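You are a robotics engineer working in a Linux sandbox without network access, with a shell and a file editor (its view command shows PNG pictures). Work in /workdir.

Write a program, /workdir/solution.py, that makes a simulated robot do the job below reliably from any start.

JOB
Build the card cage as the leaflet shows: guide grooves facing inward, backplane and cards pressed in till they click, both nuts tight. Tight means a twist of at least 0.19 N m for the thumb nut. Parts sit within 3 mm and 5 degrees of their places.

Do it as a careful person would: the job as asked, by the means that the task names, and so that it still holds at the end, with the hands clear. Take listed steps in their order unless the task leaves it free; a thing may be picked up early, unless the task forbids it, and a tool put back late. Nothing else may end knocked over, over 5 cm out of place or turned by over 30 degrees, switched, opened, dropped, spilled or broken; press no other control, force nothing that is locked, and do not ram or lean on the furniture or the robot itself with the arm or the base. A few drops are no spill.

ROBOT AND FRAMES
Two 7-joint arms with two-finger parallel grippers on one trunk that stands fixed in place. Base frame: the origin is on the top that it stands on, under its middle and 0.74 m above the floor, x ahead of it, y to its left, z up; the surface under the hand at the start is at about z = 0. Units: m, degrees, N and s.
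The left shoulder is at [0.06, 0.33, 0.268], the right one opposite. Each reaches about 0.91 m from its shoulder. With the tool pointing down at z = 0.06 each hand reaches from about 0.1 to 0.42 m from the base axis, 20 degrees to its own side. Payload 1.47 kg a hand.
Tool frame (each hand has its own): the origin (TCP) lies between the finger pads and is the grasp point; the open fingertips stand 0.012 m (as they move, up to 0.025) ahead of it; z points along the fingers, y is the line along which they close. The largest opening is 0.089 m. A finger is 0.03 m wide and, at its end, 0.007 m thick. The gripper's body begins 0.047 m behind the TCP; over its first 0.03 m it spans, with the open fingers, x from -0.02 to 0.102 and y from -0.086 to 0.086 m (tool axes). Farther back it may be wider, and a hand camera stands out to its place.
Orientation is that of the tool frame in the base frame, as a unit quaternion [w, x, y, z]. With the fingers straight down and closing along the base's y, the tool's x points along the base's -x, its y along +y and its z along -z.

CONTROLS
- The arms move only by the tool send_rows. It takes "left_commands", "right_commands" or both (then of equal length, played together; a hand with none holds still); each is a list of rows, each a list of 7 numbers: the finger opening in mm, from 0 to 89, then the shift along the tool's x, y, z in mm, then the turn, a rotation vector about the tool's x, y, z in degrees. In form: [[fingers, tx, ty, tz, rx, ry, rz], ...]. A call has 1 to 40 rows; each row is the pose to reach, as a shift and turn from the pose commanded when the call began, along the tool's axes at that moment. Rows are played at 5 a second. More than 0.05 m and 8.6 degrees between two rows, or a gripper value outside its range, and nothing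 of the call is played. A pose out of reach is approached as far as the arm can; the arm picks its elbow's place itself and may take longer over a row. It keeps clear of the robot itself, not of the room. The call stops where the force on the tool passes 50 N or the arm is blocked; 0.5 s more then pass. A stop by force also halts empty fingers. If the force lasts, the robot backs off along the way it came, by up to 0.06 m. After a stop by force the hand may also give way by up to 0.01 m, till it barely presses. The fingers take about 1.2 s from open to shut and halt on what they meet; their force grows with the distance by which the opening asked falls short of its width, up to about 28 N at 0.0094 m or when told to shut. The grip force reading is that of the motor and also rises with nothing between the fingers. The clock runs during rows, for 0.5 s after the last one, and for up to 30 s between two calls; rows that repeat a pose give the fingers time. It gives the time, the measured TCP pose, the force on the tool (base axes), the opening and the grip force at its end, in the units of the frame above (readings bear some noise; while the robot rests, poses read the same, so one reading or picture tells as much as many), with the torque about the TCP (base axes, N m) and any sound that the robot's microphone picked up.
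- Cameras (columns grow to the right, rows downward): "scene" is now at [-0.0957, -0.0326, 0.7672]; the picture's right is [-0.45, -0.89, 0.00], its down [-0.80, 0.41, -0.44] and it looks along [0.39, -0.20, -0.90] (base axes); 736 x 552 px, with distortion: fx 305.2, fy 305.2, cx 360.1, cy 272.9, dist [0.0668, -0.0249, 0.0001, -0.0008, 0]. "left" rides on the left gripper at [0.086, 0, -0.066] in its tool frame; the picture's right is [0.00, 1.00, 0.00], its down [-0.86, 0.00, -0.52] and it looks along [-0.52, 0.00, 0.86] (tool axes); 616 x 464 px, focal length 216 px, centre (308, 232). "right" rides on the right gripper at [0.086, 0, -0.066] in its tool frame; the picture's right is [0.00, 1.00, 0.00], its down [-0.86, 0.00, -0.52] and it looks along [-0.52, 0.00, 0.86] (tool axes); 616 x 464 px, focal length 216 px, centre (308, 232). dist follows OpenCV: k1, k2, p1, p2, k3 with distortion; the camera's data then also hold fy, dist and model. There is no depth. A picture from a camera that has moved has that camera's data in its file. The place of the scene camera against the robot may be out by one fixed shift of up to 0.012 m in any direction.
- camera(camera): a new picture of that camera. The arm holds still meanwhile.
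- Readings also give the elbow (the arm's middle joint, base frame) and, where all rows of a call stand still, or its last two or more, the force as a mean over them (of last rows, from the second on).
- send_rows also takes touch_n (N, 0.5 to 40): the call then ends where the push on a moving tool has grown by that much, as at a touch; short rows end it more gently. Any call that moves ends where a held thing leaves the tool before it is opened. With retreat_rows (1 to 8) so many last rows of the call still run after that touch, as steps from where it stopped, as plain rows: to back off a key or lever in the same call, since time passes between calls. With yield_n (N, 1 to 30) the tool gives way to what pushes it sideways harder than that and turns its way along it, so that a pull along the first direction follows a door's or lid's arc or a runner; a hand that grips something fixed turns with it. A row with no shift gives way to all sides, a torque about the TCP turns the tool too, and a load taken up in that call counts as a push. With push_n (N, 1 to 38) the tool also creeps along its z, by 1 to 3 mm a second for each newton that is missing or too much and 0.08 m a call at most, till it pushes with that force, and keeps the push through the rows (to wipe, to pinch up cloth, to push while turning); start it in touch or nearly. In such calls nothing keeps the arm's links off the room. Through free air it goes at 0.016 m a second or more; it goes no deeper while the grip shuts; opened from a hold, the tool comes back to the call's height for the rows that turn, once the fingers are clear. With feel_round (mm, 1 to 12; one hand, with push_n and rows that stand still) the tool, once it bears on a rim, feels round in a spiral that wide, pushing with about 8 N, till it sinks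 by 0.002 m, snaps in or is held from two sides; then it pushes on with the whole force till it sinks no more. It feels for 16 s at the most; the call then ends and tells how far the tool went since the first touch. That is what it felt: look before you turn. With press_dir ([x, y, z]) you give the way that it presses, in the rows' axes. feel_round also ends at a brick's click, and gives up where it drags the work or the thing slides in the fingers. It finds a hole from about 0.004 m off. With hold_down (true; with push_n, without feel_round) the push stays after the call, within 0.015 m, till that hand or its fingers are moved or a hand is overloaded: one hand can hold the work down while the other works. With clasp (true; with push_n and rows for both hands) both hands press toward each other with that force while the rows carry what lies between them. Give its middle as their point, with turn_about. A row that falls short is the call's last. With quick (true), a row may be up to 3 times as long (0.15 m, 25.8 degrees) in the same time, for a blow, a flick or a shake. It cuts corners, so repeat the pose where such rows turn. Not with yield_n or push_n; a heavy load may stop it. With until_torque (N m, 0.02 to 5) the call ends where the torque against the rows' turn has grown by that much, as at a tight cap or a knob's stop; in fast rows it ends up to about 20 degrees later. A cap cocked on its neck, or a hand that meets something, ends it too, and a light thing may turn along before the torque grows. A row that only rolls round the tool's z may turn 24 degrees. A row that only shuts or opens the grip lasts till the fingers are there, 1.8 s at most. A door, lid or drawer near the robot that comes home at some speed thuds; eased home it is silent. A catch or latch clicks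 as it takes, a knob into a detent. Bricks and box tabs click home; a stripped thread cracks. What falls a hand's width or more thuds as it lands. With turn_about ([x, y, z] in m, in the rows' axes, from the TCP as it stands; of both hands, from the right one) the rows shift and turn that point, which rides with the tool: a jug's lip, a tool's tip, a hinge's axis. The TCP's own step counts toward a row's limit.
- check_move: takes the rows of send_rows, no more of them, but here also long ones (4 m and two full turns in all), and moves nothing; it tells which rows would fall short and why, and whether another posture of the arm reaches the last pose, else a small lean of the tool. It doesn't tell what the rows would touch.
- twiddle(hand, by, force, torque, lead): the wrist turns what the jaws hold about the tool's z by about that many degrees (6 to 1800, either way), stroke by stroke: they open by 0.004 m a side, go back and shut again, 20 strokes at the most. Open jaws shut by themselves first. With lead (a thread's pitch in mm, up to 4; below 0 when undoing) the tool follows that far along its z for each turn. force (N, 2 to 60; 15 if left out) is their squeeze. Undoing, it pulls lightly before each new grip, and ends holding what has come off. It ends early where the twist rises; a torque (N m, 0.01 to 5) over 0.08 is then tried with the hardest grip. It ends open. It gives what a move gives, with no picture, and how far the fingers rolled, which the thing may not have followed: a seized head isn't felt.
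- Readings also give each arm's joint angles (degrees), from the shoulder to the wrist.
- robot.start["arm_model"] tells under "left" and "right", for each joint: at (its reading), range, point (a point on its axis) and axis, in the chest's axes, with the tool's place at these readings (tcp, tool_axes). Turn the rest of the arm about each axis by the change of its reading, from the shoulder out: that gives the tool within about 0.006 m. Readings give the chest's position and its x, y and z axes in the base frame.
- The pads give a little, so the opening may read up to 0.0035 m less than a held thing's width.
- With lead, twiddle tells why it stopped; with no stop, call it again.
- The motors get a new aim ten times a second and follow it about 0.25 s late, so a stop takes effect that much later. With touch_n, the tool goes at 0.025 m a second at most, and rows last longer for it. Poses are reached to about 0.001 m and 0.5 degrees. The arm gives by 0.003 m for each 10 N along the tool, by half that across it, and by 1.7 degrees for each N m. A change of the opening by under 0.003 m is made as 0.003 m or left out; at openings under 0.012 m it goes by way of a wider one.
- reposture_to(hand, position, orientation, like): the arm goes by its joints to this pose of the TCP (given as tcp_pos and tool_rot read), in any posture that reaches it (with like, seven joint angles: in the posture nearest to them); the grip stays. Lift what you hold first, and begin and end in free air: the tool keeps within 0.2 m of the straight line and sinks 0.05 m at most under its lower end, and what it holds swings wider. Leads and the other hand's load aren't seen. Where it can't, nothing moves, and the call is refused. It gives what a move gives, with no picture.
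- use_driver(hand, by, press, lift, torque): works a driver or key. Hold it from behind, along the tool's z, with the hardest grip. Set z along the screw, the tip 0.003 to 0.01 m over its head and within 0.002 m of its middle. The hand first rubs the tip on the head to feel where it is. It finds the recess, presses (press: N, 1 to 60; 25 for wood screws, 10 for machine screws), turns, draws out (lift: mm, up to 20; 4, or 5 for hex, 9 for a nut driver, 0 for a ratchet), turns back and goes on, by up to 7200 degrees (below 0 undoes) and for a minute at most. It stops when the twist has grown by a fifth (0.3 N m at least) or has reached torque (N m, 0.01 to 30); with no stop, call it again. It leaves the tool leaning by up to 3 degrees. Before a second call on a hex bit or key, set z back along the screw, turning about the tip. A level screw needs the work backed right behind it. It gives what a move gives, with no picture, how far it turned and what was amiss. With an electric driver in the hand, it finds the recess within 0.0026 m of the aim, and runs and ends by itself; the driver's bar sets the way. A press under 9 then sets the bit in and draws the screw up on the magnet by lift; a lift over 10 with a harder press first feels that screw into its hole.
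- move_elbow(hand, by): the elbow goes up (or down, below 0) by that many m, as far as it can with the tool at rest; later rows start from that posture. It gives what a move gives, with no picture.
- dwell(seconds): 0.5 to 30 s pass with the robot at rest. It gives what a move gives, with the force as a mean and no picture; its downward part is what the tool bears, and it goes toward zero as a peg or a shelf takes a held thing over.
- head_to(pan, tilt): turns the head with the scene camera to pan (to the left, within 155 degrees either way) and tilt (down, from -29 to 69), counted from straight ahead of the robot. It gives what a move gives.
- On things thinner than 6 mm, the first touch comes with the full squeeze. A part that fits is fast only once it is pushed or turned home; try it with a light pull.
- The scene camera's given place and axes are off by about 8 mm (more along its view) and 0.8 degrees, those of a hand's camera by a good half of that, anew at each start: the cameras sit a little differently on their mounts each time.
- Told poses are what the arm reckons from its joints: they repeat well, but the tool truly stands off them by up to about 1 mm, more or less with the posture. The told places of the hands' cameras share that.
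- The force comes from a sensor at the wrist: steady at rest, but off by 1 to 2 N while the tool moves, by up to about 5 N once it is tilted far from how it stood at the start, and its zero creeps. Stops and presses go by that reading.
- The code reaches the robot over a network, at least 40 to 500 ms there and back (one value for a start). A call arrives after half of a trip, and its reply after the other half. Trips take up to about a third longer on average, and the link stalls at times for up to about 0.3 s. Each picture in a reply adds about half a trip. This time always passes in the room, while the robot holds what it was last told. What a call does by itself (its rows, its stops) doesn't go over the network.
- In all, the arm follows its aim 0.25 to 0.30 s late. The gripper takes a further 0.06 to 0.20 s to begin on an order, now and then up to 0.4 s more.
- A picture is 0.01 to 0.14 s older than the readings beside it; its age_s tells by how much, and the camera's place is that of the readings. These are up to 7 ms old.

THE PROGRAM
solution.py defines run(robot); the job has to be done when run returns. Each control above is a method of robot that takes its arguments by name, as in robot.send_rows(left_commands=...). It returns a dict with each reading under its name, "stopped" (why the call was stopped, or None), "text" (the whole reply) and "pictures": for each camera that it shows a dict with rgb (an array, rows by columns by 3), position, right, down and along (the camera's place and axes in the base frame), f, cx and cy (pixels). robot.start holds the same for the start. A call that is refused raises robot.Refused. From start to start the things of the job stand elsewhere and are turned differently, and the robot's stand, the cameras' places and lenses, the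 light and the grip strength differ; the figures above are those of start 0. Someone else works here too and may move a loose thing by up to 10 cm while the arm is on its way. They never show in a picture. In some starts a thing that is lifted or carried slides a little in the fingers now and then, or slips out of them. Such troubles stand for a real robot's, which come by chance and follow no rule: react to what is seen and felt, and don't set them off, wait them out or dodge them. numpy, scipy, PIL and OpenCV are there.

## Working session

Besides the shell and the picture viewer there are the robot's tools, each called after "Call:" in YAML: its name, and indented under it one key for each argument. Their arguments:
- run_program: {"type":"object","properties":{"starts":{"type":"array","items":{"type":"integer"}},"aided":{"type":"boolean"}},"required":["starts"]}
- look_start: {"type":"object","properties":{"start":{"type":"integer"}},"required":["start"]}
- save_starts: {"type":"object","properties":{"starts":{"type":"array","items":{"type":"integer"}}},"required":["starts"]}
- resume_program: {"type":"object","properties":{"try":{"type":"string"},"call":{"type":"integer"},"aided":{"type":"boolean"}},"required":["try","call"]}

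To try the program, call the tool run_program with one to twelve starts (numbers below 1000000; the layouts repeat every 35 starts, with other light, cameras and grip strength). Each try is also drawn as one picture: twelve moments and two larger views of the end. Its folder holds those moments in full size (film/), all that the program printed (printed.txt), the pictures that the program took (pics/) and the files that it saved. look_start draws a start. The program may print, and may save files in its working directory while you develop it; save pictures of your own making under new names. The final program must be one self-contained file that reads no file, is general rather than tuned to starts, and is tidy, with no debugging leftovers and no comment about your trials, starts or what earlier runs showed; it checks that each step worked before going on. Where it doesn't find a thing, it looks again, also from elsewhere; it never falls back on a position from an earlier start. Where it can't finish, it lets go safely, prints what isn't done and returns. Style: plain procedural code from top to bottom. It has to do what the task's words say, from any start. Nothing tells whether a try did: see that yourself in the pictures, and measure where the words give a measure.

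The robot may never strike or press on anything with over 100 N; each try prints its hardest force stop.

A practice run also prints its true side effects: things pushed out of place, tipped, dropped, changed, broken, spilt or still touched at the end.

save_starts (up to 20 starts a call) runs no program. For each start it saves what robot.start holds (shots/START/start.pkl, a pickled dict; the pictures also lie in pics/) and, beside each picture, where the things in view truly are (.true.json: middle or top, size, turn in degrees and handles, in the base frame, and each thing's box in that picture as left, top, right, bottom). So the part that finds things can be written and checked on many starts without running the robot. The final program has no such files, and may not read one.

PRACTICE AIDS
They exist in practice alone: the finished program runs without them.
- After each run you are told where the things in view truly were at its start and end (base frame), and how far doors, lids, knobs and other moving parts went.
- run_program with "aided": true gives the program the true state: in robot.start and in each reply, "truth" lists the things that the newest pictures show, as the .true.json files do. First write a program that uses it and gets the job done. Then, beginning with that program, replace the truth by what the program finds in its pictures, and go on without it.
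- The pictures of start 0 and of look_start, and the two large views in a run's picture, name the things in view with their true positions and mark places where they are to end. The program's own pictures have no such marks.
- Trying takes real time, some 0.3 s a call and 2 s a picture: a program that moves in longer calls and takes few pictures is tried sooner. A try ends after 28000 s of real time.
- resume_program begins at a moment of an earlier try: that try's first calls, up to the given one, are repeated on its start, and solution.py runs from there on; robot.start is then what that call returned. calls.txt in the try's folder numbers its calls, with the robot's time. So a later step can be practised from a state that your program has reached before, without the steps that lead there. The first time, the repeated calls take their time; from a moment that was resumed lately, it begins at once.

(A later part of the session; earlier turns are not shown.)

Call:
run_program:
  starts: [96,98,100,101,105,109,111,113,116]
  aided: true

```text
start 96: the program ran to its end; ended at 972 s after 495 calls; force stops 0; side effects: none; picture: runs/041_start96/film.png
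truly, at the start (base frame, m): cage chassis middle [0.274, -0.224, 0.064], turned 50.0 degrees; hold-down bar middle [0.304, -0.492, 0.006], turned -42.0 degrees; backplane middle [0.12, -0.101, 0.008], turned -147.0 degrees; red card middle [0.543, -0.337, 0.053], turned -45.0 degrees; green card middle [0.48, -0.275, 0.053], turned -45.0 degrees; blue card middle [0.574, -0.368, 0.053], turned -45.0 degrees; yellow card middle [0.511, -0.306, 0.053], turned -45.0 degrees; thumb nut middle [0.692, -0.195, 0.007], turned -168.0 degrees; thumb nut middle [0.601, -0.403, 0.007], turned -96.0 degrees; leaflet middle [0.494, 0.043, 0.133], turned -46.0 degrees
truly, at the end (base frame, m): cage chassis middle [0.296, -0.22, 0.064], turned 44.0 degrees; card guide middle [0.303, -0.14, 0.053], turned 44.0 degrees; card guide middle [0.274, -0.168, 0.053], turned 44.0 degrees; card guide middle [0.245, -0.196, 0.053], turned 43.0 degrees; card guide middle [0.217, -0.224, 0.053], turned 44.0 degrees; card guide middle [0.375, -0.216, 0.053], turned -136.0 degrees; card guide middle [0.346, -0.243, 0.053], turned -136.0 degrees; card guide middle [0.345, -0.191, 0.024], turned 35.0 degrees; card guide middle [0.317, -0.271, 0.053], turned -136.0 degrees; hold-down bar middle [0.304, -0.492, 0.006], turned -42.0 degrees; backplane middle [0.296, -0.22, 0.022], turned 44.0 degrees; green card middle [0.48, -0.275, 0.053], turned -45.0 degrees; leaflet middle [0.494, 0.043, 0.133], turned -46.0 degrees
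guide 2: practice drop
guide 2: stopped (left hand): the held thing left the tool; the commanded pose is now the measured one
guide 7: practice drop
guide 7: no hand can bring the guide 7 to its seat
last drop True

start 98: the program ran to its end; ended at 828 s after 430 calls; force stops 0; side effects: none; picture: runs/041_start98/film.png
truly, at the start (base frame, m): cage chassis middle [0.285, 0.216, 0.064], turned -158.0 degrees; card guide middle [0.349, 0.555, 0.048], turned 90.0 degrees; card guide middle [0.349, 0.515, 0.048], turned 90.0 degrees; card guide middle [0.349, 0.475, 0.048], turned 90.0 degrees; card guide middle [0.349, 0.435, 0.048], turned 90.0 degrees; card guide middle [0.401, 0.555, 0.048], turned -90.0 degrees; card guide middle [0.401, 0.515, 0.048], turned -90.0 degrees; card guide middle [0.401, 0.475, 0.048], turned -90.0 degrees; card guide middle [0.401, 0.435, 0.048], turned -90.0 degrees; hold-down bar middle [0.261, -0.196, 0.006], turned 11.0 degrees; backplane middle [0.153, 0.46, 0.008], turned -174.0 degrees; red card middle [0.345, -0.022, 0.053], turned -90.0 degrees; green card middle [0.345, 0.066, 0.053], turned -90.0 degrees; blue card middle [0.345, -0.066, 0.053], turned -90.0 degrees; yellow card middle [0.345, 0.022, 0.053], turned -90.0 degrees; thumb nut middle [0.187, -0.053, 0.007], turned 26.0 degrees
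truly, at the end (base frame, m): cage chassis middle [0.285, 0.216, 0.064], turned -158.0 degrees; card guide middle [0.249, 0.146, 0.053], turned -158.0 degrees; card guide middle [0.372, 0.478, 0.01], turned 0.0 degrees; card guide middle [0.323, 0.176, 0.053], turned -158.0 degrees; card guide middle [0.36, 0.19, 0.053], turned -158.0 degrees; card guide middle [0.21, 0.242, 0.053], turned 22.0 degrees; card guide middle [0.247, 0.257, 0.053], turned 21.0 degrees; card guide middle [0.261, 0.232, 0.024], turned -28.0 degrees; card guide middle [0.286, 0.161, 0.053], turned -158.0 degrees; hold-down bar middle [0.261, -0.196, 0.006], turned 11.0 degrees; backplane middle [0.285, 0.216, 0.022], turned -158.0 degrees; red card middle [0.345, -0.022, 0.053], turned -90.0 degrees; green card middle [0.345, 0.066, 0.053], turned -90.0 degrees; blue card middle [0.345, -0.066, 0.053], turned -90.0 degrees; yellow card middle [0.345, 0.022, 0.053], turned -90.0 degrees; thumb nut middle [0.187, -0.053, 0.007], turned 26.0 degrees
guide 2: practice drop
guide 3: stopped (left hand): the held thing left the tool; the commanded pose is now the measured one
guide 3: no hand can bring the guide 3 to its seat
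guide 6: the guide 6 is not where it was
guide 7: practice drop
the guide 7 is not found

start 100: the program ran to its end; ended at 528 s after 289 calls; force stops 0; side effects: none; picture: runs/041_start100/film.png
truly, at the start (base frame, m): cage chassis middle [0.451, -0.251, 0.064], turned -123.0 degrees; card guide middle [0.208, 0.003, 0.048], turned 135.0 degrees; card guide middle [0.236, -0.025, 0.048], turned 135.0 degrees; card guide middle [0.264, -0.054, 0.048], turned 135.0 degrees; card guide middle [0.293, -0.082, 0.048], turned 135.0 degrees; card guide middle [0.245, 0.04, 0.048], turned -45.0 degrees; card guide middle [0.273, 0.011, 0.048], turned -45.0 degrees; card guide middle [0.301, -0.017, 0.048], turned -45.0 degrees; card guide middle [0.33, -0.045, 0.048], turned -45.0 degrees; hold-down bar middle [0.364, -0.527, 0.006], turned 118.0 degrees; backplane middle [0.152, -0.197, 0.008], turned 142.0 degrees; red card middle [0.613, -0.408, 0.053], turned -45.0 degrees; green card middle [0.551, -0.346, 0.053], turned -45.0 degrees; blue card middle [0.644, -0.439, 0.053], turned -45.0 degrees; yellow card middle [0.582, -0.377, 0.053], turned -45.0 degrees; thumb nut middle [0.742, -0.405, 0.007], turned 57.0 degrees
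truly, at the end (base frame, m): cage chassis middle [0.451, -0.251, 0.064], turned -123.0 degrees; card guide middle [0.463, -0.329, 0.053], turned -123.0 degrees; card guide middle [0.484, -0.296, 0.053], turned -123.0 degrees; card guide middle [0.506, -0.262, 0.053], turned -123.0 degrees; card guide middle [0.528, -0.228, 0.053], turned -123.0 degrees; card guide middle [0.375, -0.273, 0.053], turned 57.0 degrees; card guide middle [0.397, -0.239, 0.053], turned 57.0 degrees; card guide middle [0.419, -0.206, 0.053], turned 57.0 degrees; card guide middle [0.44, -0.172, 0.053], turned 57.0 degrees; hold-down bar middle [0.364, -0.527, 0.006], turned 118.0 degrees; backplane middle [0.451, -0.251, 0.022], turned -123.0 degrees; red card middle [0.56, -0.268, 0.053], turned -12.0 degrees; green card middle [0.553, -0.347, 0.053], turned -45.0 degrees; blue card middle [0.644, -0.439, 0.053], turned -45.0 degrees; yellow card middle [0.582, -0.377, 0.053], turned -45.0 degrees; thumb nut middle [0.742, -0.405, 0.007], turned 57.0 degrees
red card: practice drop
the red card is not found

start 101: the program ran to its end; ended at 587 s after 333 calls; force stops 0; side effects: none; picture: runs/041_start101/film.png
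truly, at the start (base frame, m): cage chassis middle [0.319, -0.413, 0.064], turned -85.0 degrees; card guide middle [0.208, 0.003, 0.048], turned 135.0 degrees; card guide middle [0.236, -0.025, 0.048], turned 135.0 degrees; card guide middle [0.264, -0.054, 0.048], turned 135.0 degrees; card guide middle [0.293, -0.082, 0.048], turned 135.0 degrees; card guide middle [0.245, 0.04, 0.048], turned -45.0 degrees; card guide middle [0.273, 0.011, 0.048], turned -45.0 degrees; card guide middle [0.301, -0.017, 0.048], turned -45.0 degrees; card guide middle [0.33, -0.045, 0.048], turned -45.0 degrees; hold-down bar middle [0.668, -0.61, 0.006], turned -36.0 degrees; backplane middle [0.178, -0.201, 0.008], turned -106.0 degrees; red card middle [0.613, -0.408, 0.053], turned -45.0 degrees; green card middle [0.551, -0.346, 0.053], turned -45.0 degrees; blue card middle [0.644, -0.439, 0.053], turned -45.0 degrees; yellow card middle [0.582, -0.377, 0.053], turned -45.0 degrees; thumb nut middle [0.521, -0.485, 0.007], turned 153.0 degrees
truly, at the end (base frame, m): cage chassis middle [0.319, -0.413, 0.064], turned -85.0 degrees; card guide middle [0.376, -0.468, 0.053], turned -85.0 degrees; card guide middle [0.373, -0.429, 0.053], turned -85.0 degrees; card guide middle [0.442, -0.327, 0.006], turned 92.0 degrees; card guide middle [0.366, -0.349, 0.053], turned -85.0 degrees; card guide middle [0.273, -0.477, 0.053], turned 95.0 degrees; card guide middle [0.269, -0.437, 0.053], turned 95.0 degrees; card guide middle [0.25, -0.318, 0.018], turned -107.0 degrees; card guide middle [0.369, -0.389, 0.053], turned -85.0 degrees; hold-down bar middle [0.668, -0.61, 0.006], turned -36.0 degrees; backplane middle [0.319, -0.413, 0.022], turned -85.0 degrees; red card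 middle [0.613, -0.408, 0.053], turned -45.0 degrees; green card middle [0.551, -0.346, 0.053], turned -45.0 degrees; blue card middle [0.644, -0.439, 0.053], turned -45.0 degrees; yellow card middle [0.582, -0.377, 0.053], turned -45.0 degrees; thumb nut middle [0.521, -0.485, 0.007], turned 153.0 degrees
guide 2: practice drop
guide 2: no hand can bring the guide 2 to its seat
guide 7: practice drop
the guide 7 is not found

start 105: the program ran to its end; ended at 870 s after 454 calls; force stops 0; side effects: none; picture: runs/041_start105/film.png
truly, at the start (base frame, m): cage chassis middle [0.266, -0.231, 0.064], turned -9.0 degrees; card guide middle [0.349, 0.055, 0.048], turned 90.0 degrees; card guide middle [0.349, 0.015, 0.048], turned 90.0 degrees; card guide middle [0.349, -0.025, 0.048], turned 90.0 degrees; card guide middle [0.349, -0.065, 0.048], turned 90.0 degrees; card guide middle [0.401, 0.055, 0.048], turned -90.0 degrees; card guide middle [0.401, 0.015, 0.048], turned -90.0 degrees; card guide middle [0.401, -0.025, 0.048], turned -90.0 degrees; card guide middle [0.401, -0.065, 0.048], turned -90.0 degrees; hold-down bar middle [0.09, -0.587, 0.006], turned 98.0 degrees; backplane middle [0.167, 0.083, 0.008], turned -126.0 degrees; red card middle [0.345, -0.522, 0.053], turned -90.0 degrees; green card middle [0.345, -0.434, 0.053], turned -90.0 degrees; blue card middle [0.345, -0.566, 0.053], turned -90.0 degrees; yellow card middle [0.345, -0.478, 0.053], turned -90.0 degrees; thumb nut middle [0.223, -0.399, 0.007], turned 77.0 degrees
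truly, at the end (base frame, m): cage chassis middle [0.266, -0.231, 0.064], turned -9.0 degrees; card guide middle [0.334, -0.188, 0.053], turned -9.0 degrees; card guide middle [0.294, -0.182, 0.053], turned -9.0 degrees; card guide middle [0.249, 0.025, 0.007], turned 6.0 degrees; card guide middle [0.215, -0.171, 0.053], turned -9.0 degrees; card guide middle [0.318, -0.291, 0.053], turned 171.0 degrees; card guide middle [0.278, -0.285, 0.053], turned 171.0 degrees; card guide middle [0.328, -0.25, 0.023], turned -70.0 degrees; card guide middle [0.254, -0.176, 0.053], turned -9.0 degrees; hold-down bar middle [0.09, -0.587, 0.006], turned 98.0 degrees; backplane middle [0.266, -0.231, 0.022], turned -9.0 degrees; red card middle [0.345, -0.522, 0.053], turned -90.0 degrees; green card middle [0.345, -0.434, 0.053], turned -90.0 degrees; blue card middle [0.345, -0.566, 0.053], turned -90.0 degrees; yellow card middle [0.345, -0.478, 0.053], turned -90.0 degrees; thumb nut middle [0.223, -0.399, 0.007], turned 77.0 degrees
guide 2: practice drop
guide 2: the right arm finds no way to reach there
guide 7: practice drop
the guide 7 is not found

start 109: the program ran to its end; ended at 817 s after 359 calls; force stops 0; side effects: none; picture: runs/041_start109/film.png
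truly, at the start (base frame, m): cage chassis middle [0.315, 0.162, 0.064], turned -94.0 degrees; card guide middle [0.349, 0.455, 0.048], turned 90.0 degrees; card guide middle [0.349, 0.415, 0.048], turned 90.0 degrees; card guide middle [0.349, 0.375, 0.048], turned 90.0 degrees; card guide middle [0.349, 0.335, 0.048], turned 90.0 degrees; card guide middle [0.401, 0.455, 0.048], turned -90.0 degrees; card guide middle [0.401, 0.415, 0.048], turned -90.0 degrees; card guide middle [0.401, 0.375, 0.048], turned -90.0 degrees; card guide middle [0.401, 0.335, 0.048], turned -90.0 degrees; backplane middle [0.173, 0.223, 0.008], turned -94.0 degrees; red card middle [0.345, -0.122, 0.053], turned -90.0 degrees; green card middle [0.345, -0.034, 0.053], turned -90.0 degrees; blue card middle [0.345, -0.166, 0.053], turned -90.0 degrees; yellow card middle [0.345, -0.078, 0.053], turned -90.0 degrees; thumb nut middle [0.216, -0.221, 0.007], turned -103.0 degrees; thumb nut middle [0.345, -0.257, 0.007], turned 77.0 degrees
truly, at the end (base frame, m): cage chassis middle [0.315, 0.162, 0.064], turned -94.0 degrees; card guide middle [0.363, 0.098, 0.053], turned -94.0 degrees; card guide middle [0.366, 0.138, 0.053], turned -94.0 degrees; card guide middle [0.419, 0.264, 0.007], turned -28.0 degrees; card guide middle [0.371, 0.218, 0.053], turned -94.0 degrees; card guide middle [0.259, 0.106, 0.053], turned 86.0 degrees; card guide middle [0.262, 0.146, 0.053], turned 86.0 degrees; card guide middle [0.345, 0.16, 0.024], turned -177.0 degrees; card guide middle [0.369, 0.178, 0.053], turned -94.0 degrees; hold-down bar middle [0.113, -0.149, 0.006], turned 116.0 degrees; backplane middle [0.315, 0.162, 0.022], turned -94.0 degrees; red card middle [0.345, -0.122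, 0.053], turned -90.0 degrees; green card middle [0.345, -0.034, 0.053], turned -90.0 degrees; blue card middle [0.345, -0.166, 0.053], turned -90.0 degrees; yellow card middle [0.345, -0.078, 0.053], turned -90.0 degrees; thumb nut middle [0.216, -0.221, 0.007], turned -103.0 degrees
guide 2: practice drop
guide 2: no hand can bring the guide 2 to its seat
guide 7: practice drop
guide 7: no hand can bring the guide 7 to its seat
guide 7: no hand can bring the guide 7 to its seat
guide 7: no hand can bring the guide 7 to its seat
guide 7: no hand can bring the guide 7 to its seat
guide 7: no hand can bring the guide 7 to its seat
guide 7: no hand can bring the guide 7 to its seat
last drop False

start 111: the program ran to its end; ended at 907 s after 464 calls; force stops 0; side effects: none; picture: runs/041_start111/film.png
truly, at the start (base frame, m): cage chassis middle [0.413, -0.29, 0.064], turned 37.0 degrees; card guide middle [0.208, 0.003, 0.048], turned 135.0 degrees; card guide middle [0.236, -0.025, 0.048], turned 135.0 degrees; card guide middle [0.264, -0.054, 0.048], turned 135.0 degrees; card guide middle [0.293, -0.082, 0.048], turned 135.0 degrees; card guide middle [0.245, 0.04, 0.048], turned -45.0 degrees; card guide middle [0.273, 0.011, 0.048], turned -45.0 degrees; card guide middle [0.301, -0.017, 0.048], turned -45.0 degrees; card guide middle [0.33, -0.045, 0.048], turned -45.0 degrees; hold-down bar middle [0.467, -0.624, 0.006], turned -172.0 degrees; backplane middle [0.187, -0.213, 0.008], turned -1.0 degrees; red card middle [0.613, -0.408, 0.053], turned -45.0 degrees; green card middle [0.551, -0.346, 0.053], turned -45.0 degrees; blue card middle [0.644, -0.439, 0.053], turned -45.0 degrees; yellow card middle [0.582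, -0.377, 0.053], turned -45.0 degrees; thumb nut middle [0.622, -0.65, 0.007], turned 81.0 degrees
truly, at the end (base frame, m): cage chassis middle [0.413, -0.29, 0.064], turned 37.0 degrees; card guide middle [0.43, -0.212, 0.053], turned 36.0 degrees; card guide middle [0.398, -0.236, 0.053], turned 36.0 degrees; card guide middle [0.366, -0.26, 0.053], turned 36.0 degrees; card guide middle [0.334, -0.284, 0.053], turned 36.0 degrees; card guide middle [0.492, -0.296, 0.053], turned -143.0 degrees; card guide middle [0.46, -0.32, 0.053], turned -143.0 degrees; card guide middle [0.428, -0.344, 0.053], turned -143.0 degrees; card guide middle [0.396, -0.367, 0.053], turned -143.0 degrees; hold-down bar middle [0.457, -0.381, 0.008], turned -132.0 degrees; backplane middle [0.413, -0.29, 0.022], turned 36.0 degrees; red card middle [0.365, -0.325, 0.07], turned 36.0 degrees; green card middle [0.397, -0.302, 0.07], turned 37.0 degrees; blue card middle [0.429, -0.278, 0.07], turned 37.0 degrees; yellow card middle [0.461, -0.254, 0.07], turned 37.0 degrees; thumb nut middle [0.622, -0.65, 0.007], turned 81.0 degrees
bar: practice drop
bar: no hand can bring the bar to its seat
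bar: no hand can bring the bar to its seat
bar: no hand can bring the bar to its seat
bar: no hand can bring the bar to its seat
bar: no hand can bring the bar to its seat
bar: no hand can bring the bar to its seat
not done: bar, first nut, second nut

start 113: the program ran to its end; ended at 559 s after 321 calls; force stops 0; side effects: none; picture: runs/041_start113/film.png
truly, at the start (base frame, m): cage chassis middle [0.359, -0.268, 0.064], turned -24.0 degrees; card guide middle [0.293, -0.082, 0.048], turned 135.0 degrees; card guide middle [0.301, -0.017, 0.048], turned -45.0 degrees; card guide middle [0.33, -0.045, 0.048], turned -45.0 degrees; hold-down bar middle [0.364, -0.61, 0.006], turned 124.0 degrees; backplane middle [0.127, -0.123, 0.008], turned -164.0 degrees; red card middle [0.613, -0.408, 0.053], turned -45.0 degrees; green card middle [0.551, -0.346, 0.053], turned -45.0 degrees; blue card middle [0.644, -0.439, 0.053], turned -45.0 degrees; yellow card middle [0.582, -0.377, 0.053], turned -45.0 degrees; thumb nut middle [0.815, -0.455, 0.007], turned -110.0 degrees; thumb nut middle [0.611, -0.559, 0.007], turned -127.0 degrees; leaflet middle [0.592, -0.084, 0.133], turned -41.0 degrees
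truly, at the end (base frame, m): cage chassis middle [0.359, -0.268, 0.064], turned -24.0 degrees; card guide middle [0.435, -0.244, 0.053], turned -24.0 degrees; card guide middle [0.398, -0.228, 0.053], turned -24.0 degrees; card guide middle [0.362, -0.212, 0.053], turned -24.0 degrees; card guide middle [0.325, -0.196, 0.053], turned -24.0 degrees; card guide middle [0.393, -0.339, 0.053], turned 156.0 degrees; card guide middle [0.356, -0.323, 0.053], turned 156.0 degrees; card guide middle [0.327, -0.334, 0.016], turned -121.0 degrees; card guide middle [0.33, -0.045, 0.048], turned -45.0 degrees; hold-down bar middle [0.364, -0.61, 0.006], turned 124.0 degrees; backplane middle [0.359, -0.268, 0.022], turned -24.0 degrees; red card middle [0.613, -0.408, 0.053], turned -45.0 degrees; green card middle [0.551, -0.346, 0.053], turned -45.0 degrees; blue card middle [0.644, -0.439, 0.053], turned -45.0 degrees; yellow card middle [0.582, -0.377, 0.053], turned -45.0 degrees; thumb nut middle [0.815, -0.455, 0.007], turned -110.0 degrees
guide 2: practice drop
guide 7: practice drop
the guide 7 is not found

start 116: the program ran to its end; ended at 1413 s after 620 calls; force stops 0; side effects: none; picture: runs/041_start116/film.png
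truly, at the start (base frame, m): cage chassis middle [0.195, -0.039, 0.064], turned -165.0 degrees; card guide middle [0.349, 0.255, 0.048], turned 90.0 degrees; card guide middle [0.349, 0.215, 0.048], turned 90.0 degrees; card guide middle [0.349, 0.175, 0.048], turned 90.0 degrees; card guide middle [0.349, 0.135, 0.048], turned 90.0 degrees; card guide middle [0.401, 0.255, 0.048], turned -90.0 degrees; card guide middle [0.401, 0.215, 0.048], turned -90.0 degrees; card guide middle [0.401, 0.175, 0.048], turned -90.0 degrees; card guide middle [0.401, 0.135, 0.048], turned -90.0 degrees; hold-down bar middle [0.195, -0.352, 0.006], turned -123.0 degrees; backplane middle [0.146, 0.166, 0.008], turned -159.0 degrees; red card middle [0.345, -0.322, 0.053], turned -90.0 degrees; green card middle [0.345, -0.234, 0.053], turned -90.0 degrees; blue card middle [0.345, -0.366, 0.053], turned -90.0 degrees; yellow card middle [0.345, -0.278, 0.053], turned -90.0 degrees; thumb nut middle [0.483, -0.298, 0.007], turned -174.0 degrees
truly, at the end (base frame, m): cage chassis middle [0.195, -0.039, 0.064], turned -165.0 degrees; card guide middle [0.151, -0.105, 0.053], turned -164.0 degrees; card guide middle [0.19, -0.095, 0.053], turned -165.0 degrees; card guide middle [0.229, -0.084, 0.053], turned -165.0 degrees; card guide middle [0.267, -0.073, 0.053], turned -165.0 degrees; card guide middle [0.124, -0.005, 0.053], turned 15.0 degrees; card guide middle [0.162, 0.006, 0.053], turned 16.0 degrees; card guide middle [0.201, 0.017, 0.053], turned 16.0 degrees; card guide middle [0.24, 0.027, 0.053], turned 15.0 degrees; hold-down bar middle [0.204, -0.068, 0.109], turned -165.0 degrees; backplane middle [0.195, -0.039, 0.022], turned -165.0 degrees; red card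 middle [0.253, -0.023, 0.07], turned -165.0 degrees; green card middle [0.215, -0.034, 0.07], turned -165.0 degrees; blue card middle [0.176, -0.044, 0.07], turned -165.0 degrees; yellow card middle [0.138, -0.055, 0.07], turned -165.0 degrees; thumb nut middle [0.103, -0.095, 0.122], turned -42.0 degrees
bar: practice drop
first nut: practice drop
second nut: practice drop
second nut: the left arm finds no way to reach there
second nut: the left arm finds no way to reach there
last drop True
```

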